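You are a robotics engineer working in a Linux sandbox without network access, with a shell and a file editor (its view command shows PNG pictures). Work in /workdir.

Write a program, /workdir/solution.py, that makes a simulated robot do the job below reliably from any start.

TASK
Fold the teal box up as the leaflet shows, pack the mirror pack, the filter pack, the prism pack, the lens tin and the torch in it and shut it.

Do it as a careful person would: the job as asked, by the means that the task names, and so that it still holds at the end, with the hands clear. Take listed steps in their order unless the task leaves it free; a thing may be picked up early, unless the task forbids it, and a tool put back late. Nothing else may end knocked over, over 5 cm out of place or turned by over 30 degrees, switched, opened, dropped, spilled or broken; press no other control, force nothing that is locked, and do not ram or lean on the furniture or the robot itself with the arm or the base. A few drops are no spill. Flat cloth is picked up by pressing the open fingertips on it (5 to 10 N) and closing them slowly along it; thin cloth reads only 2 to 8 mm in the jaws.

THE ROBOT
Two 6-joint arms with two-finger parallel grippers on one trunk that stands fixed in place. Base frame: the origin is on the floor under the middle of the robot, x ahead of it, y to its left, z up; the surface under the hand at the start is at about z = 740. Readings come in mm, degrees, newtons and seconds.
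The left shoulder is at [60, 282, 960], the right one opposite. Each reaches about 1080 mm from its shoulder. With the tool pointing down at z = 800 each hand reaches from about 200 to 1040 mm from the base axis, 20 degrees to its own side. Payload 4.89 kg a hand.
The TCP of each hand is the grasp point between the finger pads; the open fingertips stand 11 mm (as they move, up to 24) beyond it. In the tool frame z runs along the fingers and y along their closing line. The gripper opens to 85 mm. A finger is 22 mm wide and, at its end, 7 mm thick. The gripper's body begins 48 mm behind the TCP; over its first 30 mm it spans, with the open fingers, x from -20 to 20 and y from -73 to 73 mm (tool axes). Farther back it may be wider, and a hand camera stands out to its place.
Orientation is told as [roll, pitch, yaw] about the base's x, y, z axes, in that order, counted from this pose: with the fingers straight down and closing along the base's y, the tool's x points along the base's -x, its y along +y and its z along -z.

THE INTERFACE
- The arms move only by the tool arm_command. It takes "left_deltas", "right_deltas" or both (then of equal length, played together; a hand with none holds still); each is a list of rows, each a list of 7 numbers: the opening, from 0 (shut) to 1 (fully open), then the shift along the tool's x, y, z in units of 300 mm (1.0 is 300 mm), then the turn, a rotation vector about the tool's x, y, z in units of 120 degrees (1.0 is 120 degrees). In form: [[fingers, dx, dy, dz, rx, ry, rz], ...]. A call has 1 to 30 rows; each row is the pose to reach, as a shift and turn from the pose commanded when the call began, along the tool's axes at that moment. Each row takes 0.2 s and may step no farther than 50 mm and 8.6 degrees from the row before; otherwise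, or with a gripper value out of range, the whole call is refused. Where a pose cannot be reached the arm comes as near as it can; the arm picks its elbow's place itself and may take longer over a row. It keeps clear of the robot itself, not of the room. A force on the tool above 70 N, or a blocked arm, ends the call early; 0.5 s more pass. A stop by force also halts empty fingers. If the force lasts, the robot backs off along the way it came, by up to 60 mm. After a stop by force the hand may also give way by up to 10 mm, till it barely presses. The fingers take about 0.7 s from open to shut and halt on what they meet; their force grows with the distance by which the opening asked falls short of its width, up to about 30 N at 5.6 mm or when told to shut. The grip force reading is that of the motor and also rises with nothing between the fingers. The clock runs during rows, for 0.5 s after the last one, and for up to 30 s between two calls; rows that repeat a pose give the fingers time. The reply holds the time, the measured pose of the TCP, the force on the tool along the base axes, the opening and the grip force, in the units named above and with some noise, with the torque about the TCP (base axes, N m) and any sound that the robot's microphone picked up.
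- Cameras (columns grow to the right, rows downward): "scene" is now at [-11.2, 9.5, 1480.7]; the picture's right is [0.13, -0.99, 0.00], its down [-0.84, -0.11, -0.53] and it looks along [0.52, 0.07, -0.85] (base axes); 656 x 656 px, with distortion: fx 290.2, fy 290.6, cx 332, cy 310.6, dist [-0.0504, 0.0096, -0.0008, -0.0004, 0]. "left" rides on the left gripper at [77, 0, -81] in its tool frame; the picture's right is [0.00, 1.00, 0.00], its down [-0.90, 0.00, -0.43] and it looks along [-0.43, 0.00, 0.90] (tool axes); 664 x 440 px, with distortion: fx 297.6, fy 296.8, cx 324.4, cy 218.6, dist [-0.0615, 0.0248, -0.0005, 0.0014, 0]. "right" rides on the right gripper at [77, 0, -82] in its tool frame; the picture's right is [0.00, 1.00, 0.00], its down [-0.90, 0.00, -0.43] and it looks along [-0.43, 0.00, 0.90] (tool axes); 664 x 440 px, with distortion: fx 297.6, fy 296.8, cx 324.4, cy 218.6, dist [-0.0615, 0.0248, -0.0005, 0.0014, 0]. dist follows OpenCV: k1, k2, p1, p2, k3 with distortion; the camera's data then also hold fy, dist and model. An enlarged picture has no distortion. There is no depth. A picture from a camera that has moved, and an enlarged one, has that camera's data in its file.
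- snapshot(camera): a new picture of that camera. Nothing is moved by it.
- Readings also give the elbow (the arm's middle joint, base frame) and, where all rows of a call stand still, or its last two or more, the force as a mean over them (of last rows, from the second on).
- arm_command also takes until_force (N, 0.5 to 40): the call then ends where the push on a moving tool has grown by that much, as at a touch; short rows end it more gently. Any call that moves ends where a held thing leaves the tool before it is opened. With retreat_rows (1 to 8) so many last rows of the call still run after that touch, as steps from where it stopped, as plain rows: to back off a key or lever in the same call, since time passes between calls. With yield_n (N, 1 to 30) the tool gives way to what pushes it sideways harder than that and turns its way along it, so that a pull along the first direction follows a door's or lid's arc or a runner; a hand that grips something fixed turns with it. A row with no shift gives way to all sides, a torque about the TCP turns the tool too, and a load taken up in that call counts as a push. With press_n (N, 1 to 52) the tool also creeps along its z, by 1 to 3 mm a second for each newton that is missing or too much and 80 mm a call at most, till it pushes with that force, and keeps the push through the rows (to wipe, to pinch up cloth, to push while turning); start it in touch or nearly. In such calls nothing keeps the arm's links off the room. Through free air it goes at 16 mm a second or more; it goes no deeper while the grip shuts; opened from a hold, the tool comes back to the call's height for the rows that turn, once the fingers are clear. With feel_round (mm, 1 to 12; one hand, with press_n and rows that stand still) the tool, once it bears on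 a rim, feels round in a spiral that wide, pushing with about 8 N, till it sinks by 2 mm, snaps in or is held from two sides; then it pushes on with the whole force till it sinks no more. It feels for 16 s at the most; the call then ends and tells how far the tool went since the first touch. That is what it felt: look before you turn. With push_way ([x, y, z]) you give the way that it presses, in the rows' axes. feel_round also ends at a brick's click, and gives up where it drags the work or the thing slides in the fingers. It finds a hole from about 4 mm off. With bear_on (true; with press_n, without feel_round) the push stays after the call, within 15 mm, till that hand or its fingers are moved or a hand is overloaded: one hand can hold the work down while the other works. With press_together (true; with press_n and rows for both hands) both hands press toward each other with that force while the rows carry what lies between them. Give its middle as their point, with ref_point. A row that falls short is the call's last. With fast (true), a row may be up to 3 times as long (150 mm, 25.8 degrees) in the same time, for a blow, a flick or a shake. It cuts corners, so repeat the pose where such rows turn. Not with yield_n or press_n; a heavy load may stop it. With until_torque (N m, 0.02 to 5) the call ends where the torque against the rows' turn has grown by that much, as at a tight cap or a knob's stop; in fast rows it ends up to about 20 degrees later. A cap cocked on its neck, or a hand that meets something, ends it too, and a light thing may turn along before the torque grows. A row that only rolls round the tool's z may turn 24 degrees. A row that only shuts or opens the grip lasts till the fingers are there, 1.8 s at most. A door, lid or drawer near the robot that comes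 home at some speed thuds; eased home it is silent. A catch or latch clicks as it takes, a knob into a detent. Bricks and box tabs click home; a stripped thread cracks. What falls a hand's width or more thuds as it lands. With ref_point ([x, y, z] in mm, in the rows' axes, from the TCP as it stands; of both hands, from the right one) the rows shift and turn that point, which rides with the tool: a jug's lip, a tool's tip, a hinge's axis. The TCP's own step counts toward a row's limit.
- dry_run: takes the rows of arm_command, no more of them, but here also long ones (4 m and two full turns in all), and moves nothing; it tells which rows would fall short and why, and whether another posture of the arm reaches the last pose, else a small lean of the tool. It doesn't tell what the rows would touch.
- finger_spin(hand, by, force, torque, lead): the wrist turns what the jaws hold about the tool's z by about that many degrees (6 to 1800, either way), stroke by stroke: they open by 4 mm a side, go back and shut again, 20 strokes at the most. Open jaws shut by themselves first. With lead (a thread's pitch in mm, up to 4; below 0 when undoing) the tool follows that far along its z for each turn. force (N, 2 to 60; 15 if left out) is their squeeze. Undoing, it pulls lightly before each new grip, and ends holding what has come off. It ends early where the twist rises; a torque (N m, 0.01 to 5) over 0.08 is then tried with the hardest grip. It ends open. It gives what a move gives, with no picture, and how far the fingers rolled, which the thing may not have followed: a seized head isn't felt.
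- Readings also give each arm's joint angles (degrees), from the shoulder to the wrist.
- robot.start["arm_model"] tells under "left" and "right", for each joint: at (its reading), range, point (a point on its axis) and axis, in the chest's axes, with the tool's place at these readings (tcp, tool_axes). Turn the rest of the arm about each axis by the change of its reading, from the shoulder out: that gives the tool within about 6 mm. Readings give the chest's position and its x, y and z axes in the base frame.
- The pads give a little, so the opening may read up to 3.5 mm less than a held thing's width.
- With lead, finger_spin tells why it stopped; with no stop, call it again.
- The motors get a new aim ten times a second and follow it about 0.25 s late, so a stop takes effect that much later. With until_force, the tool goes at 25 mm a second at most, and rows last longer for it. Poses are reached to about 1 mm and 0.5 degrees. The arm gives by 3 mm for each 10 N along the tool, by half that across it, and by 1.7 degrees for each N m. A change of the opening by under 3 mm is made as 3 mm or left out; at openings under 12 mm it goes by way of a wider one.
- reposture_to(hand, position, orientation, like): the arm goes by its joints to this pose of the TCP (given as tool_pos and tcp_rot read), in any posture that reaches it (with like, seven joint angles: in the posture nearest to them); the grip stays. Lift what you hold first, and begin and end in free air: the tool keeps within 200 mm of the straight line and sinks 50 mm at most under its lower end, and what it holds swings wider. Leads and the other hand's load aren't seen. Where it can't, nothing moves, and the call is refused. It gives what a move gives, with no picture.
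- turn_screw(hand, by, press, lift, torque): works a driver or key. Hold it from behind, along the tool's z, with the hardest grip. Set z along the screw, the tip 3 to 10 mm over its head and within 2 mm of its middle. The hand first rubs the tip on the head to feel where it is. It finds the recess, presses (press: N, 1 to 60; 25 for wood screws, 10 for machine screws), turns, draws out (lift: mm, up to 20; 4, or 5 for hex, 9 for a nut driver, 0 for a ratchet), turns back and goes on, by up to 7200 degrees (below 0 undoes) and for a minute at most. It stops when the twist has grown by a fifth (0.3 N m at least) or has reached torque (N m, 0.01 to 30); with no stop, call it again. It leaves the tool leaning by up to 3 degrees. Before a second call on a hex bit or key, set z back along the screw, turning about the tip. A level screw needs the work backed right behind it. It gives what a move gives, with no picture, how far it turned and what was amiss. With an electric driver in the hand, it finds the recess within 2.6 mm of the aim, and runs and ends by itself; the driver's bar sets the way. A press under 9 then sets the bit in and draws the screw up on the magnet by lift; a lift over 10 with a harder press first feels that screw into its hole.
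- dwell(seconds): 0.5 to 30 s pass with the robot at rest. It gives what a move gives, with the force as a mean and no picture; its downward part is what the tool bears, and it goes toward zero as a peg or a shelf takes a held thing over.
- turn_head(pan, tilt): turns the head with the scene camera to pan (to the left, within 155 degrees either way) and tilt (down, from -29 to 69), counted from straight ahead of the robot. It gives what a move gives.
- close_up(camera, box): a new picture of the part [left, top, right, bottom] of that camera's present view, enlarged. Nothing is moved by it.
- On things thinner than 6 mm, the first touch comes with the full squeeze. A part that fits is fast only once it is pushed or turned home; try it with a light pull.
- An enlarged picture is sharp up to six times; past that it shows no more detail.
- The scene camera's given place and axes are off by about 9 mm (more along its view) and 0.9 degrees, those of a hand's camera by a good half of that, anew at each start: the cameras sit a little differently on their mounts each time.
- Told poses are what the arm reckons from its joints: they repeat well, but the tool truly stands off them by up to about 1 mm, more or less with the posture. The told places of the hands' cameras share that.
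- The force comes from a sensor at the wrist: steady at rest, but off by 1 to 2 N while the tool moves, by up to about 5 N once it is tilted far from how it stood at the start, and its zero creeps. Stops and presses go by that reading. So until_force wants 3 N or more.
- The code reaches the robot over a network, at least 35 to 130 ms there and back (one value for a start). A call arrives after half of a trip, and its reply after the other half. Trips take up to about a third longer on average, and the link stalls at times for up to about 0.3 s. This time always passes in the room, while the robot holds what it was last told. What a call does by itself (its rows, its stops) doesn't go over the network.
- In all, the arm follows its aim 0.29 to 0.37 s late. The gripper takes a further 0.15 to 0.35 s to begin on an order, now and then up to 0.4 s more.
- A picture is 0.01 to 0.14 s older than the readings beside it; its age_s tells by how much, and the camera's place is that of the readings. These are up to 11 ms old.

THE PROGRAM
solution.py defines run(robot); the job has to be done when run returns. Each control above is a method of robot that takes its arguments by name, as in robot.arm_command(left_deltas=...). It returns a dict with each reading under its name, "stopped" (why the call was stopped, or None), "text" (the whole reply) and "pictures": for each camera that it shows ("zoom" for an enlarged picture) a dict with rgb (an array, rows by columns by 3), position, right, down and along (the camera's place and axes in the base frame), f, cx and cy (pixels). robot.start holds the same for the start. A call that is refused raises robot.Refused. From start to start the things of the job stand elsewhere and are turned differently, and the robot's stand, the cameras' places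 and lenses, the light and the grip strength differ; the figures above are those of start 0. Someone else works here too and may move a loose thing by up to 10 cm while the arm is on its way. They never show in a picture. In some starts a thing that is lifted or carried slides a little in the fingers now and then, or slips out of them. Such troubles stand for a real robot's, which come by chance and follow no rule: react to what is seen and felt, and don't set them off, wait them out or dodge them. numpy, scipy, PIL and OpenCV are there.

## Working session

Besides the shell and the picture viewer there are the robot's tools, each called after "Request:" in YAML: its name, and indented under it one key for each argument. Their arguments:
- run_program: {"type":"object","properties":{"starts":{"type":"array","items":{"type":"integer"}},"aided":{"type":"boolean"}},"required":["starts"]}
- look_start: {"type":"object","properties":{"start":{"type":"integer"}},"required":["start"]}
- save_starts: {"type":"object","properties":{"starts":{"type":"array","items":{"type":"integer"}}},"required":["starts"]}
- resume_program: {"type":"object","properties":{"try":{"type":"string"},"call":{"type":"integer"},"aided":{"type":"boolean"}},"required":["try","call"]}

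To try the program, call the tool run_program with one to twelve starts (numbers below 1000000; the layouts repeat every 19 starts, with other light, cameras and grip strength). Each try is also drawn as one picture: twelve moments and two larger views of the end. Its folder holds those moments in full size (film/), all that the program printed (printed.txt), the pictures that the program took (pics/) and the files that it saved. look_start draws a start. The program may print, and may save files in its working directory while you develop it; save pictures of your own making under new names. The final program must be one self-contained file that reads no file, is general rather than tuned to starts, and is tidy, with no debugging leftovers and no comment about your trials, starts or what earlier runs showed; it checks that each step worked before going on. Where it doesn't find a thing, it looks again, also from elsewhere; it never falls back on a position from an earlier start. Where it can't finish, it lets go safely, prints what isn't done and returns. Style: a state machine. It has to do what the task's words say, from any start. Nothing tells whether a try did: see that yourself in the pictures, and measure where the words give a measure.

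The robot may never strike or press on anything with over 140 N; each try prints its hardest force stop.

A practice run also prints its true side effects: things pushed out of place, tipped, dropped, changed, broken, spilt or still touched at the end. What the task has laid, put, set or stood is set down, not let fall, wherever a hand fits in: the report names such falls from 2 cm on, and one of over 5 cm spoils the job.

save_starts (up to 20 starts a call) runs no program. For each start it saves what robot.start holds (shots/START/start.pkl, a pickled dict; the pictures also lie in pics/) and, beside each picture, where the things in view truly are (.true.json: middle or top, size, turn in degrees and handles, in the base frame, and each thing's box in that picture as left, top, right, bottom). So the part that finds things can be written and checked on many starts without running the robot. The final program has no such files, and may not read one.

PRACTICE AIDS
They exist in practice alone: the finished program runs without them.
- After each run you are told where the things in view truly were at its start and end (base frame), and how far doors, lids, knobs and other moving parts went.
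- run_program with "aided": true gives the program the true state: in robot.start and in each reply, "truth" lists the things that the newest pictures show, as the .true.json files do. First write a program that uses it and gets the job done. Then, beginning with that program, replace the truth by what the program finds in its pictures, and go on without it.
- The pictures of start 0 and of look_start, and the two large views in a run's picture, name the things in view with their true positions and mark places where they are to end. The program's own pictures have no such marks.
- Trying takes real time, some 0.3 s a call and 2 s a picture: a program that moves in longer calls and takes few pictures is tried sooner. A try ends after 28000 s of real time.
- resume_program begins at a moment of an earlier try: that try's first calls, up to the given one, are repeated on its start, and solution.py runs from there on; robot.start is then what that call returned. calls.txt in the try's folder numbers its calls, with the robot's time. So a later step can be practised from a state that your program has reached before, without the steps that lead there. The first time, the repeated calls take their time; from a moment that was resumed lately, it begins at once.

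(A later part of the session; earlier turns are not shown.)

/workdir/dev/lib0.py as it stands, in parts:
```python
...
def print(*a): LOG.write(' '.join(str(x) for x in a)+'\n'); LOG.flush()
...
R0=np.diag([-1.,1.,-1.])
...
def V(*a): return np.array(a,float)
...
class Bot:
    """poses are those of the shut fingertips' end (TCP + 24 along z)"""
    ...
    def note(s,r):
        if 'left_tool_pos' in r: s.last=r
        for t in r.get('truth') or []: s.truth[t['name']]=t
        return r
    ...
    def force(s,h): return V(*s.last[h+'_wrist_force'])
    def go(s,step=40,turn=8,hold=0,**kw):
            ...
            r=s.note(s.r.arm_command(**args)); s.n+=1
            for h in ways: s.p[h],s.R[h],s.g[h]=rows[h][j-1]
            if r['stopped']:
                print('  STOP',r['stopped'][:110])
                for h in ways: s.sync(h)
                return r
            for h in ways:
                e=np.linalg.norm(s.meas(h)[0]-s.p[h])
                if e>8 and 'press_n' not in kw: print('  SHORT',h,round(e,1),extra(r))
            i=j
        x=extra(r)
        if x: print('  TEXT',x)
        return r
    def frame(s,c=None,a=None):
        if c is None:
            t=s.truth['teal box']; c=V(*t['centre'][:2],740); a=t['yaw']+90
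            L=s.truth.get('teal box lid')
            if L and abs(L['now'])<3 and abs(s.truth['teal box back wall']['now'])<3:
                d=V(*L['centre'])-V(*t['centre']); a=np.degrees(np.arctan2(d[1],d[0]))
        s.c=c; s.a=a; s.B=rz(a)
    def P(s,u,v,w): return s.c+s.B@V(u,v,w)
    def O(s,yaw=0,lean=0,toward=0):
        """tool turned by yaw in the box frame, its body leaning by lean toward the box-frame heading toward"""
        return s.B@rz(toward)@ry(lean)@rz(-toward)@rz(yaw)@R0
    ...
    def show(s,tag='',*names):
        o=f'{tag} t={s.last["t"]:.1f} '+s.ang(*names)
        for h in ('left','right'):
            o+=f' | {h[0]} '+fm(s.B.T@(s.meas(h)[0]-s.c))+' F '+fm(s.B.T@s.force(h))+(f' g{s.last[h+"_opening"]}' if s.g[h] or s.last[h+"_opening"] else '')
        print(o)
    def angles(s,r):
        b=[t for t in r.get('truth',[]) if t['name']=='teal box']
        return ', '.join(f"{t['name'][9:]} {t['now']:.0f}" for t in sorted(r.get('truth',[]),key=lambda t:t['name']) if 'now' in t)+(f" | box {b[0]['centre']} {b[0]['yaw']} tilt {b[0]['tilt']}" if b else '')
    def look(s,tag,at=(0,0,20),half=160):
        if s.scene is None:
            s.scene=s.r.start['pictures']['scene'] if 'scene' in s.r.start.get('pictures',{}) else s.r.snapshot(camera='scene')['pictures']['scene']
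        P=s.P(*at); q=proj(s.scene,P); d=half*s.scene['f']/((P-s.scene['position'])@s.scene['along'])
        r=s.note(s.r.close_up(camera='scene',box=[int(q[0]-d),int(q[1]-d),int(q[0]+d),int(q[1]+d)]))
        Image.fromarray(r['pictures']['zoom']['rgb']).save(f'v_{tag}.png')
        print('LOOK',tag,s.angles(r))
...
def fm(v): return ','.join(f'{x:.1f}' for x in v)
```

Request:
run_program:
  starts: [0]
  aided: true

```text
start 0: the program ran to its end; ended at 49 s after 17 calls; force stops 0; side effects: kit box is still touched; picture: runs/005_start0/film.png
truly, at the start (base frame, mm): teal box middle [476.0, 216.0, 741.0], turned -80.0 degrees; mirror pack middle [486.0, -93.0, 753.0], turned -90.0 degrees; teal box inside top [478.0, 216.0, 743.0], turned -80.0 degrees; filter pack middle [486.0, -183.0, 752.0], turned -90.0 degrees; prism pack middle [401.0, -93.0, 755.0], turned -90.0 degrees; lens tin middle [401.0, -183.0, 753.0], turned -90.0 degrees; torch middle [316.0, -137.0, 753.0], turned -90.0 degrees; blue cloth middle [611.0, -359.0, 766.0], its own corners [[733.0, -355.0, 745.0], [625.0, -395.0, 745.0], [490.0, -385.0, 764.0], [623.0, -365.0, 792.0]], 20% lying open; cream goods tray middle [401.0, -138.0, 746.0], turned -90.0 degrees; grey tray middle [635.0, -385.0, 752.0], turned 180.0 degrees; teal box lid middle [699.0, 254.0, 741.0], turned to 0.0 degrees (shut 90.0, open 0.0); teal box left lid wing middle [686.0, 353.0, 741.0], turned to 0.0 degrees (shut 90.0, open 0.0); teal box back wall middle [590.0, 235.0, 741.0], turned to -0.0 degrees (shut 90.0, open 0.0); teal box left back ear middle [571.0, 344.0, 741.0], turned to 0.0 degrees (shut 90.0, open 0.0); teal box right lid wing middle [719.0, 155.0, 741.0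], turned to 0.0 degrees (shut 90.0, open 0.0); teal box lid flap middle [804.0, 271.0, 741.0], turned to 0.0 degrees (shut 90.0, open 0.0)
truly, at the end (base frame, mm): teal box middle [477.0, 216.0, 741.0], turned -80.0 degrees; mirror pack middle [486.0, -93.0, 753.0], turned -90.0 degrees; teal box inside top [478.0, 216.0, 743.0], turned -80.0 degrees; filter pack middle [486.0, -183.0, 752.0], turned -90.0 degrees; prism pack middle [401.0, -93.0, 755.0], turned -90.0 degrees; lens tin middle [401.0, -183.0, 753.0], turned -90.0 degrees; torch middle [316.0, -137.0, 753.0], turned -90.0 degrees; teal box right side middle [495.0, 107.0, 741.0], turned to 0.1 degrees (shut 90.0, open 0.0); teal box left side middle [458.0, 325.0, 742.0], turned to 0.0 degrees (shut 90.0, open 0.0); teal box right back ear middle [609.0, 126.0, 742.0], turned to 0.0 degrees (shut 90.0, open 0.0); teal box right front ear middle [379.0, 87.0, 742.0], turned to 0.0 degrees (shut 90.0, open 0.0); teal box front wall middle [363.0, 197.0, 742.0], turned to 0.0 degrees (shut 90.0, open 0.0); teal box back wall middle [591.0, 235.0, 741.0], turned to 0.0 degrees (shut 90.0, open 0.0); teal box left front ear middle [342.0, 305.0, 742.0], turned to -0.0 degrees (shut 90.0, open 0.0); teal box left back ear middle [572.0, 344.0, 742.0], turned to 0.0 degrees (shut 90.0, open 0.0); teal box wall top middle [336.0, 192.0, 742.0], turned to -0.0 degrees (shut 90.0, open 0.0)
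truly, parts that move: teal box lid turns from 90 (shut) to 0 (open) degrees: 0 at the start, 0 to 0 on the way, 0 at the end; teal box left lid wing turns from 90 (shut) to 0 (open) degrees: 0 at the start, 0 to 0 on the way, 0 at the end; teal box back wall turns from 90 (shut) to 0 (open) degrees: -0 at the start, -0 to 0.1 on the way, 0 at the end; teal box left back ear turns from 90 (shut) to 0 (open) degrees: 0 at the start, 0 to 0 on the way, 0 at the end; teal box right lid wing turns from 90 (shut) to 0 (open) degrees: 0 at the start, 0 to 0 on the way, 0 at the end; teal box lid flap turns from 90 (shut) to 0 (open) degrees: 0 at the start, 0 to 0 on the way, 0 at the end; teal box left side turns from 90 (shut) to 0 (open) degrees: 0 at the start, 0 to 10.3 on the way, 0 at the end; teal box right side turns from 90 (shut) to 0 (open) degrees: 0 at the start, 0 to 0.1 on the way, 0.1 at the end
```

```bash
cd /workdir; cat $(ls -d runs/* | tail -1)/log.txt
```

```text
  SHORT right 8.0 
down t=8.9  | l -0.2,150.2,0.1 F 0.2,0.2,1.0 | r -0.4,-50.0,3.0 F -4.9,-3.0,17.5
push t=11.6 left side=-0.0 | l -0.0,145.5,0.1 F -1.2,10.2,3.1 | r -0.2,-50.0,2.9 F -4.9,-3.3,18.2
a4 t=13.6 left side=3.3 | l -0.2,145.4,2.8 F 1.4,9.8,-0.7 | r -0.2,-50.3,2.9 F -4.8,-3.7,18.3
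a8 t=15.5 left side=7.3 | l -0.2,144.8,6.1 F 1.2,9.9,-1.6 | r -0.1,-50.4,2.9 F -4.6,-4.0,18.5
a12 t=17.4 left side=10.3 | l -0.2,144.6,8.9 F 1.0,10.0,-2.5 | r 0.0,-50.5,2.9 F -4.7,-4.6,18.7
a16 t=19.3 left side=0.0 | l 0.1,140.4,13.5 F 0.1,0.5,-0.1 | r 0.1,-50.3,3.0 F -4.1,-3.9,18.3
a20 t=21.2 left side=0.0 | l -0.5,139.2,16.2 F 0.1,0.3,-0.1 | r 0.1,-50.2,3.0 F -3.8,-4.0,18.1
a30 t=24.2 left side=0.0 | l -0.2,135.8,24.5 F -0.0,0.3,0.0 | r 0.2,-50.1,3.0 F -3.6,-3.4,18.0
a40 t=27.1 left side=0.0 | l -0.5,131.3,30.5 F 0.2,0.7,-0.2 | r 0.2,-50.0,3.0 F -3.6,-3.1,17.7
a50 t=30.0 left side=0.0 | l -0.5,125.9,36.4 F -0.0,0.5,0.2 | r 0.3,-50.0,3.0 F -3.2,-3.4,17.8
LOOK a50 back wall 0, front wall 0, left back ear 0, left front ear -0, left side 0, right back ear 0, right front ear 0, right side 0, wall top -0 | box [477.0, 216.0, 741.0] -80.0 tilt 0
free t=31.9 left side=0.0 | l -0.3,169.6,40.1 F 0.1,-0.4,0.1 | r 0.3,-49.9,3.0 F -3.5,-3.2,18.1
wait t=37.5 left side=0.0 | l -0.3,169.6,40.1 F 0.2,-0.6,0.1 | r 0.4,-49.8,3.0 F -2.9,-2.8,17.5
wait t=43.1 left side=0.0 | l -0.3,169.6,40.1 F 0.0,-0.3,0.1 | r 0.3,-49.9,3.0 F -2.8,-2.6,17.3
wait t=48.7 left side=0.0 | l -0.3,169.6,40.0 F 0.1,-0.5,-0.1 | r 0.3,-49.9,3.0 F -2.7,-2.3,17.7
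```

```bash
cd /workdir; sed -i 's/if e>8 and/if e>12 and/' dev/lib0.py; cat > dev/e3.py <<'E'
def cs(a): return np.cos(np.radians(a)),np.sin(np.radians(a))
def run(robot):
    b=Bot(robot); b.frame()
    b.go(left=(b.P(0,160,100),b.O(90),0),right=(b.P(0,-50,100),b.O(0,20,-90),0))
    b.go(left=(b.P(0,150,12),),right=(b.P(0,-50,15),))
    b.go(left=(b.P(0,150,-0.3),),right=(b.P(0,-50,-9),),step=3,hold=2); b.show('down')
    b.go(left=(b.P(0,140,-0.3),),step=1,hold=2); b.show('push','left side')
    S='left side'
    for a in [5,10,15,20,25,30,40,50]:
        c,s=cs(a)
        b.go(left=(b.P(0,86.5+11+48.5*c-6+1.4*s,48*s-0.3),),step=1,hold=2); b.show(f'a{a}',S)
    for v in [115,108,99]:
        b.go(left=(b.P(0,v,37),),step=3,hold=2); b.show(f'v{v}',S)
    for k in range(2):
        b.note(robot.dwell(seconds=2)); b.show('wait',S)
    b.look('a90')
    b.go(left=(b.P(0,150,37),),hold=2); b.show('free',S)
    for k in range(3):
        b.note(robot.dwell(seconds=5)); b.show('wait',S)
    for v,w in [(99,37),(85,34),(75,30),(68,22),(64,12)]:
        b.go(left=(b.P(0,v,w),),step=6,hold=2); b.show(f'v{v}',S)
        b.go(left=[(b.P(0,v+20,37),),(b.P(0,140,37),)],step=10,hold=2); b.show('free',S)
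        b.go(left=(b.P(0,v+20,37),),step=10)
    b.go(left=(b.P(0,150,37),),hold=2); b.show('free',S)
    for k in range(4):
        b.note(robot.dwell(seconds=10)); b.show('wait',S)
    b.look('end')
E
cat dev/lib0.py dev/e3.py > solution.py
```

```text
(no output)
```

Request:
run_program:
  starts: [0]
  aided: true

```text
start 0: the program ran to its end; ended at 136 s after 43 calls; force stops 0; side effects: kit box is still touched; picture: runs/006_start0/film.png
truly, at the start (base frame, mm): teal box middle [476.0, 216.0, 741.0], turned -80.0 degrees; mirror pack middle [486.0, -93.0, 753.0], turned -90.0 degrees; teal box inside top [478.0, 216.0, 743.0], turned -80.0 degrees; filter pack middle [486.0, -183.0, 752.0], turned -90.0 degrees; prism pack middle [401.0, -93.0, 755.0], turned -90.0 degrees; lens tin middle [401.0, -183.0, 753.0], turned -90.0 degrees; torch middle [316.0, -137.0, 753.0], turned -90.0 degrees; blue cloth middle [611.0, -359.0, 766.0], its own corners [[733.0, -355.0, 745.0], [625.0, -395.0, 745.0], [490.0, -385.0, 764.0], [623.0, -365.0, 792.0]], 20% lying open; cream goods tray middle [401.0, -138.0, 746.0], turned -90.0 degrees; grey tray middle [635.0, -385.0, 752.0], turned 180.0 degrees; teal box lid middle [699.0, 254.0, 741.0], turned to 0.0 degrees (shut 90.0, open 0.0); teal box left lid wing middle [686.0, 353.0, 741.0], turned to 0.0 degrees (shut 90.0, open 0.0); teal box back wall middle [590.0, 235.0, 741.0], turned to -0.0 degrees (shut 90.0, open 0.0); teal box left back ear middle [571.0, 344.0, 741.0], turned to 0.0 degrees (shut 90.0, open 0.0); teal box right lid wing middle [719.0, 155.0, 741.0], turned to 0.0 degrees (shut 90.0, open 0.0); teal box lid flap middle [804.0, 271.0, 741.0], turned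 to 0.0 degrees (shut 90.0, open 0.0)
truly, at the end (base frame, mm): teal box middle [478.0, 217.0, 741.0], turned -80.0 degrees; mirror pack middle [486.0, -93.0, 753.0], turned -90.0 degrees; teal box inside top [479.0, 217.0, 743.0], turned -80.0 degrees; filter pack middle [486.0, -183.0, 752.0], turned -90.0 degrees; prism pack middle [401.0, -93.0, 755.0], turned -90.0 degrees; lens tin middle [401.0, -183.0, 753.0], turned -90.0 degrees; torch middle [316.0, -137.0, 753.0], turned -90.0 degrees; teal box right side middle [496.0, 107.0, 742.0], turned to 0.1 degrees (shut 90.0, open 0.0); teal box left side middle [459.0, 326.0, 742.0], turned to 0.0 degrees (shut 90.0, open 0.0); teal box right back ear middle [610.0, 127.0, 742.0], turned to 0.1 degrees (shut 90.0, open 0.0); teal box right front ear middle [381.0, 88.0, 742.0], turned to 0.0 degrees (shut 90.0, open 0.0); teal box front wall middle [363.0, 197.0, 742.0], turned to 0.0 degrees (shut 90.0, open 0.0); teal box back wall middle [592.0, 236.0, 741.0], turned to 0.1 degrees (shut 90.0, open 0.0); teal box left front ear middle [343.0, 306.0, 742.0], turned to -0.0 degrees (shut 90.0, open 0.0); teal box left back ear middle [573.0, 345.0, 742.0], turned to 0.0 degrees (shut 90.0, open 0.0); teal box wall top middle [337.0, 192.0, 742.0], turned to -0.0 degrees (shut 90.0, open 0.0)
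truly, parts that move: teal box lid turns from 90 (shut) to 0 (open) degrees: 0 at the start, 0 to 0 on the way, 0 at the end; teal box left lid wing turns from 90 (shut) to 0 (open) degrees: 0 at the start, 0 to 0 on the way, 0 at the end; teal box back wall turns from 90 (shut) to 0 (open) degrees: -0 at the start, -0 to 0.1 on the way, 0.1 at the end; teal box left back ear turns from 90 (shut) to 0 (open) degrees: 0 at the start, 0 to 0 on the way, 0 at the end; teal box right lid wing turns from 90 (shut) to 0 (open) degrees: 0 at the start, 0 to 0 on the way, 0 at the end; teal box lid flap turns from 90 (shut) to 0 (open) degrees: 0 at the start, 0 to 0 on the way, 0 at the end; teal box left side turns from 90 (shut) to 0 (open) degrees: 0 at the start, 0 to 13.6 on the way, 0 at the end; teal box right side turns from 90 (shut) to 0 (open) degrees: 0 at the start, 0 to 0.1 on the way, 0.1 at the end
```

```bash
cd /workdir; cat $(ls -d runs/* | tail -1)/log.txt
```

```text
down t=7.4  | l -0.3,149.4,0.1 F 0.1,0.1,0.2 | r -0.0,-50.4,2.8 F -6.5,-4.9,26.7
push t=10.5 left side=-0.0 | l -0.3,144.9,0.5 F 1.5,18.2,2.5 | r 0.3,-51.4,2.8 F -5.3,-7.0,26.6
a5 t=12.6 left side=3.9 | l 0.0,144.6,3.6 F 1.8,16.5,-0.7 | r 0.5,-51.6,2.8 F -5.4,-7.6,26.7
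a10 t=14.7 left side=9.0 | l -0.2,143.8,7.8 F 1.6,16.5,-1.3 | r 0.5,-51.7,2.8 F -5.2,-7.7,26.8
a15 t=16.9 left side=13.6 | l -0.2,143.2,11.7 F 1.8,15.4,-1.8 | r 0.6,-51.9,2.8 F -5.1,-8.0,26.6
a20 t=19.0 left side=0.0 | l -0.2,136.9,16.0 F -0.2,0.2,-0.1 | r 0.7,-51.8,2.8 F -4.8,-7.4,26.7
a25 t=21.1 left side=0.0 | l -0.3,135.5,19.7 F -0.1,0.6,-0.2 | r 0.7,-51.7,2.8 F -4.5,-6.7,26.1
a30 t=23.2 left side=0.0 | l -0.6,134.0,23.7 F -0.0,0.4,-0.2 | r 0.8,-51.6,2.8 F -4.1,-6.5,26.0
a40 t=26.1 left side=0.0 | l -0.3,129.4,30.9 F 0.2,0.2,-0.4 | r 0.8,-51.5,2.8 F -4.1,-6.4,26.3
a50 t=29.1 left side=0.0 | l 0.3,123.5,37.0 F 0.1,0.3,0.0 | r 1.0,-51.1,2.8 F -4.3,-7.0,26.8
v115 t=30.8 left side=0.0 | l -0.1,114.6,37.6 F 0.2,0.6,0.1 | r 1.0,-51.1,2.8 F -4.0,-6.5,26.3
v108 t=32.5 left side=0.0 | l -0.3,107.8,37.5 F -0.0,0.4,0.1 | r 1.1,-51.0,2.8 F -3.9,-6.1,26.5
v99 t=34.2 left side=0.0 | l -0.8,98.6,37.6 F 0.0,0.2,0.0 | r 1.1,-50.9,2.8 F -3.9,-6.1,26.5
wait t=36.8 left side=0.0 | l -0.7,98.7,37.6 F -0.0,0.3,0.0 | r 1.2,-50.8,2.8 F -3.5,-5.6,26.2
wait t=39.4 left side=0.0 | l -0.7,98.7,37.6 F -0.1,0.4,0.2 | r 1.3,-50.8,2.8 F -3.2,-5.7,26.3
LOOK a90 back wall 0, front wall 0, left back ear 0, left front ear -0, left side 0, right back ear 0, right front ear 0, right side 0, wall top -0 | box [477.0, 216.0, 741.0] -80.0 tilt 0
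free t=41.3 left side=0.0 | l -0.5,149.4,37.5 F 0.2,-0.0,-0.2 | r 1.3,-50.7,2.8 F -3.3,-5.3,26.2
wait t=46.9 left side=0.0 | l -0.5,149.3,37.5 F 0.1,-0.2,0.3 | r 1.3,-50.6,2.8 F -3.0,-5.1,26.2
wait t=52.5 left side=0.0 | l -0.5,149.3,37.5 F 0.3,0.0,0.1 | r 1.5,-50.6,2.8 F -2.9,-4.8,25.8
wait t=58.1 left side=0.0 | l -0.5,149.3,37.5 F 0.3,0.0,0.1 | r 1.5,-50.5,2.8 F -2.6,-4.6,26.0
v99 t=61.1 left side=0.0 | l -0.2,98.5,37.6 F 0.0,0.6,0.0 | r 1.6,-50.4,2.8 F -2.2,-4.4,25.7
free t=63.2 left side=0.0 | l -0.4,140.0,37.0 F 0.0,0.1,-0.1 | r 1.7,-50.4,2.8 F -2.5,-4.4,25.7
v85 t=66.8 left side=0.0 | l 0.2,84.5,34.2 F 0.0,0.6,-0.1 | r 1.7,-50.3,2.8 F -2.1,-4.0,25.7
free t=69.4 left side=0.0 | l -0.1,139.7,36.9 F -0.1,-0.3,0.3 | r 1.7,-50.3,2.8 F -2.2,-4.4,25.4
v75 t=73.2 left side=0.0 | l -0.2,74.6,30.3 F -0.2,0.4,-0.1 | r 1.7,-50.2,2.8 F -2.1,-4.1,25.2
free t=75.9 left side=0.0 | l -0.0,139.6,37.4 F -0.2,-0.3,0.1 | r 1.7,-50.2,2.8 F -2.4,-4.1,25.9
v68 t=80.0 left side=0.0 | l -0.4,67.5,22.6 F -0.3,0.7,0.1 | r 1.8,-50.2,2.8 F -2.1,-3.9,25.4
free t=82.9 left side=0.0 | l -0.2,139.7,37.1 F -0.3,0.2,-0.2 | r 1.8,-50.1,2.8 F -2.0,-3.3,25.0
v64 t=87.1 left side=0.0 | l -0.4,64.1,12.7 F -0.4,0.6,0.2 | r 1.8,-50.1,2.8 F -1.8,-3.5,25.4
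free t=90.2 left side=0.0 | l 0.1,139.9,37.3 F 0.1,0.1,0.0 | r 1.6,-49.9,2.8 F -1.6,-3.7,25.3
free t=93.7 left side=0.0 | l -0.5,149.6,37.2 F -0.0,0.3,0.1 | r 1.6,-49.9,2.8 F -1.7,-3.9,25.5
wait t=104.3 left side=0.0 | l -0.5,149.5,37.2 F 0.1,-0.0,-0.1 | r 1.6,-49.8,2.8 F -1.7,-3.4,25.3
wait t=114.9 left side=0.0 | l -0.5,149.5,37.2 F 0.2,-0.0,-0.1 | r 1.7,-49.7,2.8 F -1.4,-2.9,25.3
wait t=125.5 left side=0.0 | l -0.5,149.5,37.2 F 0.1,0.1,0.0 | r 1.7,-49.7,2.8 F -1.5,-2.9,25.3
wait t=136.1 left side=0.0 | l -0.5,149.5,37.2 F 0.1,-0.1,0.1 | r 1.7,-49.6,2.8 F -0.8,-2.7,25.2
LOOK end back wall 0, front wall 0, left back ear 0, left front ear -0, left side 0, right back ear 0, right front ear 0, right side 0, wall top -0 | box [478.0, 217.0, 741.0] -80.0 tilt 0
```

```bash
cd /workdir; cat > dev/e3.py <<'E'
def cs(a): return np.cos(np.radians(a)),np.sin(np.radians(a))
def now(b,n): return b.truth['teal box '+n]['now']
def run(robot):
    b=Bot(robot); b.frame(); S='left side'
    R=b.O(0,3,90); half=35; ext=None
    b.go(left=(b.P(0,110,100),R,70/85),right=(b.P(0,-70,100),b.O(90,20,-90),0),hold=2)
    b.go(left=(b.P(0,110,12),),right=(b.P(0,-70,15),))
    b.go(left=(b.P(0,108,-15),),step=1,until_force=3); b.show('table')
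    w0=b.p['left'][2]-740
    b.go(left=(b.P(0,108,w0),),right=(b.P(0,-70,-8),),step=3,hold=2); b.show('down')
    b.go(left=(b.P(0,100-5,w0),),step=1,hold=2); b.show('push',S)
    for a in [5,10,15,20,25,30,40,50,60]:
        c,s=cs(a)
        b.go(left=(b.P(0,86.5-35+48.5*c-5*c+1.4*s,w0+48*s),),step=1,hold=2); b.show(f'a{a}',S)
        if now(b,S)<a-8: break
    b.look('a')
    b.go(left=(b.p['left']+b.B@V(0,20,0),),step=5,hold=2); b.show('free',S)
    b.go(left=(b.P(0,110,100),),right=(b.P(0,-70,100),))
    b.frame(); S='right side'
    b.go(right=(b.P(0,-150,100),b.O(90),0),left=(b.P(0,50,100),b.O(90,15,90),0),hold=2)
    b.go(right=(b.P(0,-150,12),),left=(b.P(0,50,15),))
    b.go(right=(b.P(0,-150,-0.3),),left=(b.P(0,50,-14),),step=3,hold=2); b.show('down')
    b.go(right=(b.P(0,-136,-0.3),),step=1,hold=2); b.show('push',S)
    for a in [5,10,15,20,25,30,40,50,60]:
        c,s=cs(a)
        b.go(right=(b.P(0,-(86.5+11+38.5*c+1.4*s),43*s-0.3),),step=1,hold=2); b.show(f'a{a}',S)
        if now(b,S)<a-12: break
    b.look('b')
    b.go(right=(b.p['right']+b.B@V(0,-30,0),),step=5,hold=2); b.show('free',S)
    for k in range(3):
        b.note(robot.dwell(seconds=5)); b.show('wait',S,'left side')
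E
cat dev/lib0.py dev/e3.py > solution.py
```

```text
(no output)
```

Request:
run_program:
  starts: [0]
  aided: true

```text
start 0: the program ran to its end; ended at 78 s after 29 calls; force stops 0; side effects: kit box is still touched; picture: runs/007_start0/film.png
truly, at the start (base frame, mm): teal box middle [476.0, 216.0, 741.0], turned -80.0 degrees; mirror pack middle [486.0, -93.0, 753.0], turned -90.0 degrees; teal box inside top [478.0, 216.0, 743.0], turned -80.0 degrees; filter pack middle [486.0, -183.0, 752.0], turned -90.0 degrees; prism pack middle [401.0, -93.0, 755.0], turned -90.0 degrees; lens tin middle [401.0, -183.0, 753.0], turned -90.0 degrees; torch middle [316.0, -137.0, 753.0], turned -90.0 degrees; blue cloth middle [611.0, -359.0, 766.0], its own corners [[733.0, -355.0, 745.0], [625.0, -395.0, 745.0], [490.0, -385.0, 764.0], [623.0, -365.0, 792.0]], 20% lying open; cream goods tray middle [401.0, -138.0, 746.0], turned -90.0 degrees; grey tray middle [635.0, -385.0, 752.0], turned 180.0 degrees; teal box lid middle [699.0, 254.0, 741.0], turned to 0.0 degrees (shut 90.0, open 0.0); teal box left lid wing middle [686.0, 353.0, 741.0], turned to 0.0 degrees (shut 90.0, open 0.0); teal box back wall middle [590.0, 235.0, 741.0], turned to -0.0 degrees (shut 90.0, open 0.0); teal box left back ear middle [571.0, 344.0, 741.0], turned to 0.0 degrees (shut 90.0, open 0.0); teal box right lid wing middle [719.0, 155.0, 741.0], turned to 0.0 degrees (shut 90.0, open 0.0); teal box lid flap middle [804.0, 271.0, 741.0], turned to 0.0 degrees (shut 90.0, open 0.0)
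truly, at the end (base frame, mm): teal box middle [478.0, 218.0, 741.0], turned -80.0 degrees; mirror pack middle [486.0, -93.0, 753.0], turned -90.0 degrees; teal box inside top [480.0, 218.0, 743.0], turned -80.0 degrees; filter pack middle [486.0, -183.0, 752.0], turned -90.0 degrees; prism pack middle [401.0, -93.0, 755.0], turned -90.0 degrees; lens tin middle [401.0, -183.0, 753.0], turned -90.0 degrees; torch middle [316.0, -137.0, 753.0], turned -90.0 degrees; teal box left side middle [459.0, 327.0, 742.0], turned to 0.4 degrees (shut 90.0, open 0.0); teal box right side middle [496.0, 112.0, 753.0], turned to 28.1 degrees (shut 90.0, open 0.0); teal box front wall middle [364.0, 198.0, 742.0], turned to 0.2 degrees (shut 90.0, open 0.0); teal box left back ear middle [573.0, 346.0, 742.0], turned to 0.2 degrees (shut 90.0, open 0.0); teal box right front ear middle [381.0, 92.0, 753.0], turned to 0.0 degrees (shut 90.0, open 0.0); teal box left front ear middle [343.0, 307.0, 742.0], turned to 0.0 degrees (shut 90.0, open 0.0); teal box back wall middle [592.0, 237.0, 741.0], turned to 0.2 degrees (shut 90.0, open 0.0); teal box right back ear middle [610.0, 131.0, 753.0], turned to 0.1 degrees (shut 90.0, open 0.0); teal box wall top middle [337.0, 193.0, 742.0], turned to -0.0 degrees (shut 90.0, open 0.0)
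truly, parts that move: teal box lid turns from 90 (shut) to 0 (open) degrees: 0 at the start, 0 to 0 on the way, 0 at the end; teal box left lid wing turns from 90 (shut) to 0 (open) degrees: 0 at the start, 0 to 0 on the way, 0 at the end; teal box back wall turns from 90 (shut) to 0 (open) degrees: -0 at the start, -0 to 0.8 on the way, 0.2 at the end; teal box left back ear turns from 90 (shut) to 0 (open) degrees: 0 at the start, 0 to 0.2 on the way, 0.2 at the end; teal box right lid wing turns from 90 (shut) to 0 (open) degrees: 0 at the start, 0 to 0 on the way, 0 at the end; teal box lid flap turns from 90 (shut) to 0 (open) degrees: 0 at the start, 0 to 0 on the way, 0 at the end; teal box left side turns from 90 (shut) to 0 (open) degrees: 0 at the start, 0 to 5.9 on the way, 0.4 at the end; teal box right side turns from 90 (shut) to 0 (open) degrees: 0 at the start, 0 to 58.6 on the way, 28.1 at the end
```

```bash
cd /workdir; cat $(ls -d runs/* | tail -1)/log.txt
```

```text
  STOP stopped in row 20 (left hand): the force on the tool changed by as much as was asked; the commanded pose now l
table t=9.9  | l 0.3,108.7,-5.9 F 0.2,0.2,0.9 g70.5 | r -0.2,-69.9,15.4 F -0.1,-0.1,0.8
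  SHORT right 13.7 
down t=12.6  | l -0.4,107.6,-5.6 F 0.1,0.1,0.2 g70.5 | r -0.0,-70.0,5.7 F -7.6,-3.5,28.7
push t=16.3 left side=0.9 | l -0.7,98.0,-5.6 F 1.3,11.4,-0.4 g72.0 | r 0.2,-70.0,5.7 F -7.1,-3.9,28.9
a5 t=18.4 left side=4.7 | l -0.6,97.4,-1.9 F 2.6,10.4,-1.2 g72.0 | r 0.3,-70.1,5.7 F -7.2,-4.1,29.3
a10 t=20.6 left side=5.4 | l -0.6,97.2,1.9 F 0.5,11.3,-1.1 g72.0 | r 0.4,-70.2,5.8 F -7.0,-4.9,29.0
a15 t=22.7 left side=5.9 | l -0.6,96.6,6.0 F 2.6,11.0,-1.3 g72.0 | r 0.4,-70.4,5.9 F -7.1,-5.1,29.2
LOOK a back wall 1, front wall 0, left back ear 0, left front ear -0, left side 6, right back ear 0, right front ear 0, right side 2, wall top -0 | box [476.0, 216.0, 744.0] -80.0 tilt 2
free t=25.0 left side=0.4 | l -0.9,113.8,6.9 F -0.1,-0.3,-0.2 g70.5 | r 0.3,-70.4,5.8 F -6.3,-4.0,28.4
  SHORT left 18.8 
down t=35.1  | l -0.1,49.7,4.8 F -9.8,-0.9,54.4 | r -0.9,-150.1,0.1 F 0.1,-0.1,0.3
push t=39.1 right side=1.1 | l 0.2,50.2,4.8 F -8.7,2.2,53.7 | r -0.1,-144.9,0.0 F -1.3,-24.2,4.2
a5 t=41.0 right side=3.4 | l 0.7,50.8,4.8 F -8.6,3.9,53.7 | r 0.4,-144.4,2.0 F -0.4,-23.1,-0.7
a10 t=42.9 right side=8.5 | l 0.7,51.1,4.8 F -8.3,4.4,53.8 | r 0.4,-143.7,6.2 F 2.1,-19.8,-1.2
a15 t=44.8 right side=12.9 | l 0.8,51.3,4.8 F -7.8,4.7,53.8 | r 0.5,-143.0,10.0 F 2.1,-20.4,-1.1
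a20 t=46.8 right side=17.2 | l 0.7,51.4,4.6 F -8.0,5.5,53.4 | r 0.4,-141.7,13.2 F 1.5,-19.4,-0.2
a25 t=48.7 right side=23.1 | l 0.9,51.5,4.6 F -7.5,6.1,53.3 | r 0.3,-140.0,17.9 F -0.4,-17.3,0.6
a30 t=50.6 right side=28.5 | l 0.9,51.6,4.6 F -7.5,6.0,53.4 | r 0.7,-138.2,21.9 F 1.7,-16.3,1.8
a40 t=53.3 right side=38.2 | l 1.0,51.7,4.6 F -7.3,6.7,53.0 | r 0.7,-134.0,28.7 F -1.5,-16.0,4.4
a50 t=56.1 right side=50.2 | l 1.1,51.8,4.6 F -6.9,6.4,52.9 | r 0.6,-127.1,35.2 F 1.4,-11.6,5.4
a60 t=58.6 right side=58.6 | l 1.2,51.9,4.6 F -6.9,6.5,53.1 | r 0.5,-121.5,39.6 F 1.4,-10.1,6.3
LOOK b back wall 0, front wall 0, left back ear 0, left front ear 0, left side 0, right back ear 0, right front ear 0, right side 59, wall top -0 | box [477.0, 218.0, 741.0] -80.0 tilt 0
free t=61.3 right side=28.1 | l 1.3,51.9,4.6 F -7.0,5.9,53.4 | r -0.4,-148.2,37.0 F 0.1,0.5,-0.7
wait t=66.9 right side=28.1 left side=0.4 | l 1.3,51.7,4.6 F -6.6,5.6,53.1 | r -0.4,-148.2,37.0 F -0.0,0.4,-0.4
wait t=72.5 right side=28.1 left side=0.4 | l 1.7,51.5,4.8 F -6.2,5.3,53.1 | r -0.4,-148.1,37.0 F 0.0,0.2,-0.6
wait t=78.1 right side=28.1 left side=0.4 | l 1.9,51.4,4.8 F -6.0,5.0,53.0 | r -0.4,-148.2,37.0 F 0.2,0.1,-0.8
```

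```bash
cd /workdir; cat >> dev/lib0.py <<'E'
def cs(a): return np.cos(np.radians(a)),np.sin(np.radians(a))
def now(b,n): return b.truth['teal box '+n]['now']
OTHER={'left':'right','right':'left'}
def hold(b,h,u,v,R,N=40,top=2.8):
    low=11*abs(R[2,0])+6.5*abs(R[2,1])
    b.go(**{h:(b.P(u,v,top+low+12),R,0)}); f0=b.force(h)
    b.go(step=3,hold=2,**{h:(b.P(u,v,top+low-N*0.3),)})
    f=b.force(h)-f0
    b.go(hold=2,**{h:(b.p[h]+V(f[0]*0.25,f[1]*0.25,0),)}); b.show('hold')
E
cat > dev/e4.py <<'E'
def run(robot):
    b=Bot(robot); b.frame(); print(b.angles(robot.start))
    b.go(left=(b.P(0,0,60),b.O(0),1)); b.go(left=(b.P(0,0,-13+10),)); b.go(left=(b.P(0,0,-13+2.8-2.5),),step=2,hold=2); b.show('press'); print(b.angles(b.last))
    b.go(left=(V(500,270,b.p['left'][2]),R0),step=10,turn=3,hold=2); b.show('drag'); print(b.angles(b.last))
    b.go(left=(b.p['left']+V(0,0,80),)); print(b.angles(b.last))
    b.frame(); print(b.c,b.a); S='left side'
    b.go(left=(b.P(0,160,100),b.O(-90),0),right=(b.P(0,-30,100),b.O(90,25,-90),0))
    hold(b,'right',0,-30,b.O(90,25,-90))
    b.go(left=(b.P(0,150,12),))
    b.go(left=(b.P(0,150,-0.3),),step=3)
    b.go(left=(b.P(0,137,-0.3),),step=2,hold=2); b.show('push',S)
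    for a in [10,20,30,45,60]:
        c,s=cs(a)
        b.go(left=(b.P(0,(86.5+11+39.5*c+1.4*s),43*s-0.3),),step=2,hold=2); b.show(f'a{a}',S)
        if now(b,S)<a-12: return
    b.go(left=(b.P(0,150,37),),hold=2); b.show('free',S)
    b.go(left=(b.P(0,150,15),))
    def at(a,r=40):
        c,s=cs(a); return (b.P(0,86.5+11+r*c+1.4*s,1.4+r*s-1.4*c),)
    b.go(left=[(b.P(0,125,15),),(b.P(0,110,30),)],step=6,hold=2); b.show('under',S)
    for a,wait in [(90,0),(90,0),(90,20),(90,0),(110,0),(120,0),(130,0),(130,0),(130,20),(145,0)]:
        b.go(left=[at(x) for x in range(90,a+1,5)],step=6,hold=2); b.show(f'to {a}',S)
        if wait: b.note(robot.dwell(seconds=wait)); b.show('held',S)
        if a==145: b.look('over')
        b.go(left=[at(x) for x in range(a,89,-10)]+[(b.P(0,135,40),)],step=8,hold=2); b.show('   free',S)
    for k in range(3):
        b.note(robot.dwell(seconds=20)); b.show('wait',S)
    b.look('end')
E
cat dev/lib0.py dev/e4.py > solution.py
```

```text
(no output)
```

Request:
run_program:
  starts: [0]
  aided: true

```text
start 0: the program ran to its end; ended at 27 s after 14 calls; force stops 0; side effects: kit box is still touched; picture: runs/008_start0/film.png
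truly, at the start (base frame, mm): teal box middle [476.0, 216.0, 741.0], turned -80.0 degrees; mirror pack middle [486.0, -93.0, 753.0], turned -90.0 degrees; teal box inside top [478.0, 216.0, 743.0], turned -80.0 degrees; filter pack middle [486.0, -183.0, 752.0], turned -90.0 degrees; prism pack middle [401.0, -93.0, 755.0], turned -90.0 degrees; lens tin middle [401.0, -183.0, 753.0], turned -90.0 degrees; torch middle [316.0, -137.0, 753.0], turned -90.0 degrees; blue cloth middle [611.0, -359.0, 766.0], its own corners [[733.0, -355.0, 745.0], [625.0, -395.0, 745.0], [490.0, -385.0, 764.0], [623.0, -365.0, 792.0]], 20% lying open; cream goods tray middle [401.0, -138.0, 746.0], turned -90.0 degrees; grey tray middle [635.0, -385.0, 752.0], turned 180.0 degrees; teal box lid middle [699.0, 254.0, 741.0], turned to 0.0 degrees (shut 90.0, open 0.0); teal box left lid wing middle [686.0, 353.0, 741.0], turned to 0.0 degrees (shut 90.0, open 0.0); teal box back wall middle [590.0, 235.0, 741.0], turned to -0.0 degrees (shut 90.0, open 0.0); teal box left back ear middle [571.0, 344.0, 741.0], turned to 0.0 degrees (shut 90.0, open 0.0); teal box right lid wing middle [719.0, 155.0, 741.0], turned to 0.0 degrees (shut 90.0, open 0.0); teal box lid flap middle [804.0, 271.0, 741.0], turned to 0.0 degrees (shut 90.0, open 0.0)
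truly, at the end (base frame, mm): teal box middle [489.0, 234.0, 741.0], turned -84.0 degrees; mirror pack middle [486.0, -93.0, 753.0], turned -90.0 degrees; teal box inside top [491.0, 234.0, 743.0], turned -84.0 degrees; filter pack middle [486.0, -183.0, 752.0], turned -90.0 degrees; prism pack middle [401.0, -93.0, 755.0], turned -90.0 degrees; lens tin middle [401.0, -183.0, 753.0], turned -90.0 degrees; torch middle [316.0, -137.0, 753.0], turned -90.0 degrees; teal box left side middle [478.0, 344.0, 741.0], turned to 0.0 degrees (shut 90.0, open 0.0); teal box right side middle [501.0, 124.0, 742.0], turned to 0.1 degrees (shut 90.0, open 0.0); teal box left back ear middle [592.0, 356.0, 742.0], turned to 0.2 degrees (shut 90.0, open 0.0); teal box front wall middle [374.0, 222.0, 741.0], turned to 0.0 degrees (shut 90.0, open 0.0); teal box back wall middle [604.0, 246.0, 741.0], turned to 0.1 degrees (shut 90.0, open 0.0); teal box left front ear middle [361.0, 332.0, 742.0], turned to 0.0 degrees (shut 90.0, open 0.0); teal box right front ear middle [384.0, 112.0, 742.0], turned to 0.0 degrees (shut 90.0, open 0.0); teal box right back ear middle [615.0, 136.0, 742.0], turned to 0.1 degrees (shut 90.0, open 0.0); teal box wall top middle [347.0, 219.0, 742.0], turned to -0.0 degrees (shut 90.0, open 0.0)
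truly, parts that move: teal box lid turns from 90 (shut) to 0 (open) degrees: 0 at the start, 0 to 0 on the way, 0 at the end; teal box left lid wing turns from 90 (shut) to 0 (open) degrees: 0 at the start, 0 to 0 on the way, 0 at the end; teal box back wall turns from 90 (shut) to 0 (open) degrees: -0 at the start, -0 to 0.1 on the way, 0.1 at the end; teal box left back ear turns from 90 (shut) to 0 (open) degrees: 0 at the start, 0 to 0.2 on the way, 0.2 at the end; teal box right lid wing turns from 90 (shut) to 0 (open) degrees: 0 at the start, 0 to 0 on the way, 0 at the end; teal box lid flap turns from 90 (shut) to 0 (open) degrees: 0 at the start, 0 to 0 on the way, 0 at the end; teal box right side turns from 90 (shut) to 0 (open) degrees: 0 at the start, 0 to 0.1 on the way, 0.1 at the end; teal box left side turns from 90 (shut) to 0 (open) degrees: 0 at the start, 0 to 8.3 on the way, 0 at the end
```

```bash
cd /workdir; cat $(ls -d runs/* | tail -1)/log.txt
```

```text
back wall -0, left back ear 0, left lid wing 0, lid 0, lid flap 0, right lid wing 0 | box [476.0, 216.0, 741.0] -80.0 tilt 0
press t=5.5  | l -0.0,-0.6,-10.3 F -1.7,0.3,6.2 g85.2 | r 5.9,-445.1,230.4 F -0.0,-0.2,0.2 g85.2
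back wall 0, front wall 0, left back ear 0, left front ear 0, left side 0, right back ear 0, right front ear 0, right side 0, wall top -0 | box [476.0, 216.0, 741.0] -80.0 tilt 0
drag t=7.9  | l 32.8,48.5,-10.5 F -0.8,-1.8,6.6 g85.5 | r 5.9,-445.1,230.4 F -0.0,-0.2,0.0 g85.2
back wall 0, front wall 0, inner wall -0, left back ear 0, left front ear 0, left side 0, right back ear 0, right side 0, wall top -0 | box [488.0, 238.0, 741.0] -84.0 tilt 0
back wall -0, front wall 0, inner wall -0, left back ear 0, left front ear 0, left side 0, right back ear 0, right side 0, wall top -0 | box [488.0, 238.0, 741.0] -84.0 tilt 0
[488. 238. 740.] 4.336404785660007
hold t=17.7  | l -0.1,159.4,100.2 F 0.4,-0.4,0.4 | r -0.3,-29.5,6.7 F -2.4,0.3,22.4
push t=23.3 left side=0.0 | l 0.5,142.4,0.1 F -0.7,17.9,1.1 | r 0.6,-32.4,6.6 F -1.8,-7.2,23.5
a10 t=25.2 left side=8.3 | l 0.2,141.4,7.1 F -0.2,15.2,-1.4 | r 0.5,-32.7,6.6 F -2.0,-7.9,23.6
a20 t=27.1 left side=0.0 | l -0.1,134.6,15.0 F 0.2,0.2,0.1 | r 0.5,-32.8,6.6 F -1.7,-7.6,23.3
```

```bash
cd /workdir; cat > dev/e5.py <<'E'
def run(robot):
    b=Bot(robot); b.frame()
    def slide(tag,h,u,v,w,R,g,d,N):
        b.go(**{h:(b.P(u,v,w+25),R,g)},hold=4); b.go(**{h:(b.P(u,v,w+4),)},hold=2); f0=b.force(h)
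        b.go(**{h:(b.P(u,v,w-N*0.35),)},step=2,hold=2); f1=b.B.T@(b.force(h)-f0)
        c0=V(*[t for t in b.last['truth'] if t['name']=='teal box'][0]['centre'])
        b.go(**{h:(b.P(u+d[0],v+d[1],w-N*0.35),)},step=4); f=b.B.T@(b.force(h)-f0)
        c1=V(*[t for t in b.last['truth'] if t['name']=='teal box'][0]['centre'])
        print(tag,'pressed',fm(f1),'slid',fm(f),'mu %.2f'%(np.hypot(*f[:2])/f[2]),'box moved',fm(b.B.T@(c1-c0)))
        b.go(**{h:(b.p[h]+V(0,0,30),)})
    slide('table closed','left',0,200,0,b.O(),0,(0,30),10)
    slide('free closed vertical','left',40,0,2.8,b.O(),0,(30,0),10)
    slide('free closed vertical 25','left',40,0,2.8,b.O(),0,(-30,0),25)
    slide('free open vertical','left',40,0,2.8-13,b.O(),1,(30,0),10)
    slide('free open vertical 25','left',40,0,2.8-13,b.O(),1,(-30,0),25)
    slide('free closed leanx','left',40,0,2.8+3.8,b.O(0,20,0),0,(30,0),15)
    slide('free closed leany','left',40,0,2.8+2.2,b.O(0,20,90),0,(-30,0),15)
    b.go(left=(b.P(0,150,100),b.O()))
    b.frame(); hold(b,'right',-30,-50,b.O(0,10,-90),45)
    slide('held closed vertical','left',220,50,2.8,b.O(),0,(30,0),10)
    slide('held open vertical','left',220,30,2.8-13,b.O(),1,(-30,0),10)
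    slide('held closed leanx','left',220,50,2.8+3.8,b.O(0,20,0),0,(30,0),10)
    slide('held closed leany','left',220,50,2.8+2.2,b.O(0,20,90),0,(-30,0),10)
E
cat dev/lib0.py dev/e5.py > solution.py
```

```text
(no output)
```

Request:
run_program:
  starts: [0]
  aided: true

```text
start 0: the program ran to its end; ended at 107 s after 59 calls; force stops 0; side effects: kit box is still touched; picture: runs/009_start0/film.png
truly, at the start (base frame, mm): teal box middle [476.0, 216.0, 741.0], turned -80.0 degrees; mirror pack middle [486.0, -93.0, 753.0], turned -90.0 degrees; teal box inside top [478.0, 216.0, 743.0], turned -80.0 degrees; filter pack middle [486.0, -183.0, 752.0], turned -90.0 degrees; prism pack middle [401.0, -93.0, 755.0], turned -90.0 degrees; lens tin middle [401.0, -183.0, 753.0], turned -90.0 degrees; torch middle [316.0, -137.0, 753.0], turned -90.0 degrees; blue cloth middle [611.0, -359.0, 766.0], its own corners [[733.0, -355.0, 745.0], [625.0, -395.0, 745.0], [490.0, -385.0, 764.0], [623.0, -365.0, 792.0]], 20% lying open; cream goods tray middle [401.0, -138.0, 746.0], turned -90.0 degrees; grey tray middle [635.0, -385.0, 752.0], turned 180.0 degrees; teal box lid middle [699.0, 254.0, 741.0], turned to 0.0 degrees (shut 90.0, open 0.0); teal box left lid wing middle [686.0, 353.0, 741.0], turned to 0.0 degrees (shut 90.0, open 0.0); teal box back wall middle [590.0, 235.0, 741.0], turned to -0.0 degrees (shut 90.0, open 0.0); teal box left back ear middle [571.0, 344.0, 741.0], turned to 0.0 degrees (shut 90.0, open 0.0); teal box right lid wing middle [719.0, 155.0, 741.0], turned to 0.0 degrees (shut 90.0, open 0.0); teal box lid flap middle [804.0, 271.0, 741.0], turned to 0.0 degrees (shut 90.0, open 0.0)
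truly, at the end (base frame, mm): teal box middle [485.0, 216.0, 741.0], turned -81.0 degrees; mirror pack middle [486.0, -93.0, 753.0], turned -90.0 degrees; teal box inside top [487.0, 216.0, 743.0], turned -81.0 degrees; filter pack middle [486.0, -183.0, 752.0], turned -90.0 degrees; prism pack middle [401.0, -93.0, 755.0], turned -90.0 degrees; lens tin middle [401.0, -183.0, 753.0], turned -90.0 degrees; torch middle [316.0, -137.0, 753.0], turned -90.0 degrees; teal box right side middle [503.0, 107.0, 742.0], turned to 0.3 degrees (shut 90.0, open 0.0); teal box left lid wing middle [695.0, 353.0, 742.0], turned to 0.0 degrees (shut 90.0, open 0.0); teal box lid middle [708.0, 253.0, 742.0], turned to -0.0 degrees (shut 90.0, open 0.0); teal box front wall middle [371.0, 197.0, 742.0], turned to 0.0 degrees (shut 90.0, open 0.0); teal box left back ear middle [581.0, 344.0, 742.0], turned to 0.2 degrees (shut 90.0, open 0.0); teal box right front ear middle [387.0, 88.0, 742.0], turned to 0.0 degrees (shut 90.0, open 0.0); teal box back wall middle [599.0, 235.0, 741.0], turned to 0.0 degrees (shut 90.0, open 0.0); teal box wall top middle [344.0, 193.0, 742.0], turned to 0.0 degrees (shut 90.0, open 0.0); teal box inner wall middle [317.0, 188.0, 742.0], turned to -0.0 degrees (shut 90.0, open 0.0)
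truly, parts that move: teal box lid turns from 90 (shut) to 0 (open) degrees: 0 at the start, 0 to 0 on the way, -0 at the end; teal box left lid wing turns from 90 (shut) to 0 (open) degrees: 0 at the start, 0 to 0 on the way, 0 at the end; teal box back wall turns from 90 (shut) to 0 (open) degrees: -0 at the start, -0 to 0.1 on the way, 0 at the end; teal box left back ear turns from 90 (shut) to 0 (open) degrees: 0 at the start, 0 to 0.3 on the way, 0.2 at the end; teal box right lid wing turns from 90 (shut) to 0 (open) degrees: 0 at the start, 0 to 0 on the way, 0 at the end; teal box lid flap turns from 90 (shut) to 0 (open) degrees: 0 at the start, 0 to 0 on the way, 0 at the end; teal box left side turns from 90 (shut) to 0 (open) degrees: 0 at the start, 0 to 0.3 on the way, 0.3 at the end; teal box left front ear turns from 90 (shut) to 0 (open) degrees: -0 at the start, -0 to -0 on the way, 0 at the end
```

```bash
cd /workdir; cat $(ls -d runs/* | tail -1)/log.txt
```

```text
table closed pressed -1.5,0.1,8.3 slid -0.6,-7.2,11.0 mu 0.66 box moved 0.0,0.0,0.0
free closed vertical pressed -1.2,0.5,7.6 slid -6.3,-0.0,12.5 mu 0.50 box moved 20.2,-0.4,0.0
free closed vertical 25 pressed -4.7,2.3,21.8 slid 9.3,0.9,19.9 mu 0.47 box moved -14.3,-0.6,0.0
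free open vertical pressed -1.7,0.2,8.1 slid -4.6,-0.2,9.4 mu 0.49 box moved 22.4,0.2,0.0
  STOP stopped in row 1 (left hand): the held thing left the tool; the commanded pose is now the measured one
free open vertical 25 pressed -5.2,1.7,21.4 slid 5.9,0.0,13.1 mu 0.45 box moved -18.2,0.1,0.0
  STOP stopped in row 1 (left hand): the held thing left the tool; the commanded pose is now the measured one
free closed leanx pressed -3.6,0.9,14.6 slid -6.9,1.5,14.8 mu 0.48 box moved 18.2,-0.1,0.0
free closed leany pressed -2.4,0.5,9.2 slid 4.5,1.0,8.1 mu 0.57 box moved -17.3,-0.1,0.0
  SHORT right 12.2 
hold t=72.2  | l -9.9,151.5,100.7 F 0.3,-0.0,-0.3 | r -30.2,-50.3,2.5 F -4.0,-2.2,25.3
held closed vertical pressed -0.3,0.4,6.4 slid -2.8,-1.0,5.1 mu 0.58 box moved 0.0,0.0,0.0
held open vertical pressed -1.0,0.5,5.2 slid 3.1,-0.3,5.1 mu 0.61 box moved 0.0,0.0,0.0
held closed leanx pressed -1.2,0.0,6.0 slid -3.3,-0.5,6.1 mu 0.55 box moved 0.0,0.0,0.0
held closed leany pressed -0.2,0.0,3.5 slid 2.0,-0.5,2.4 mu 0.88 box moved 0.0,0.0,0.0
```

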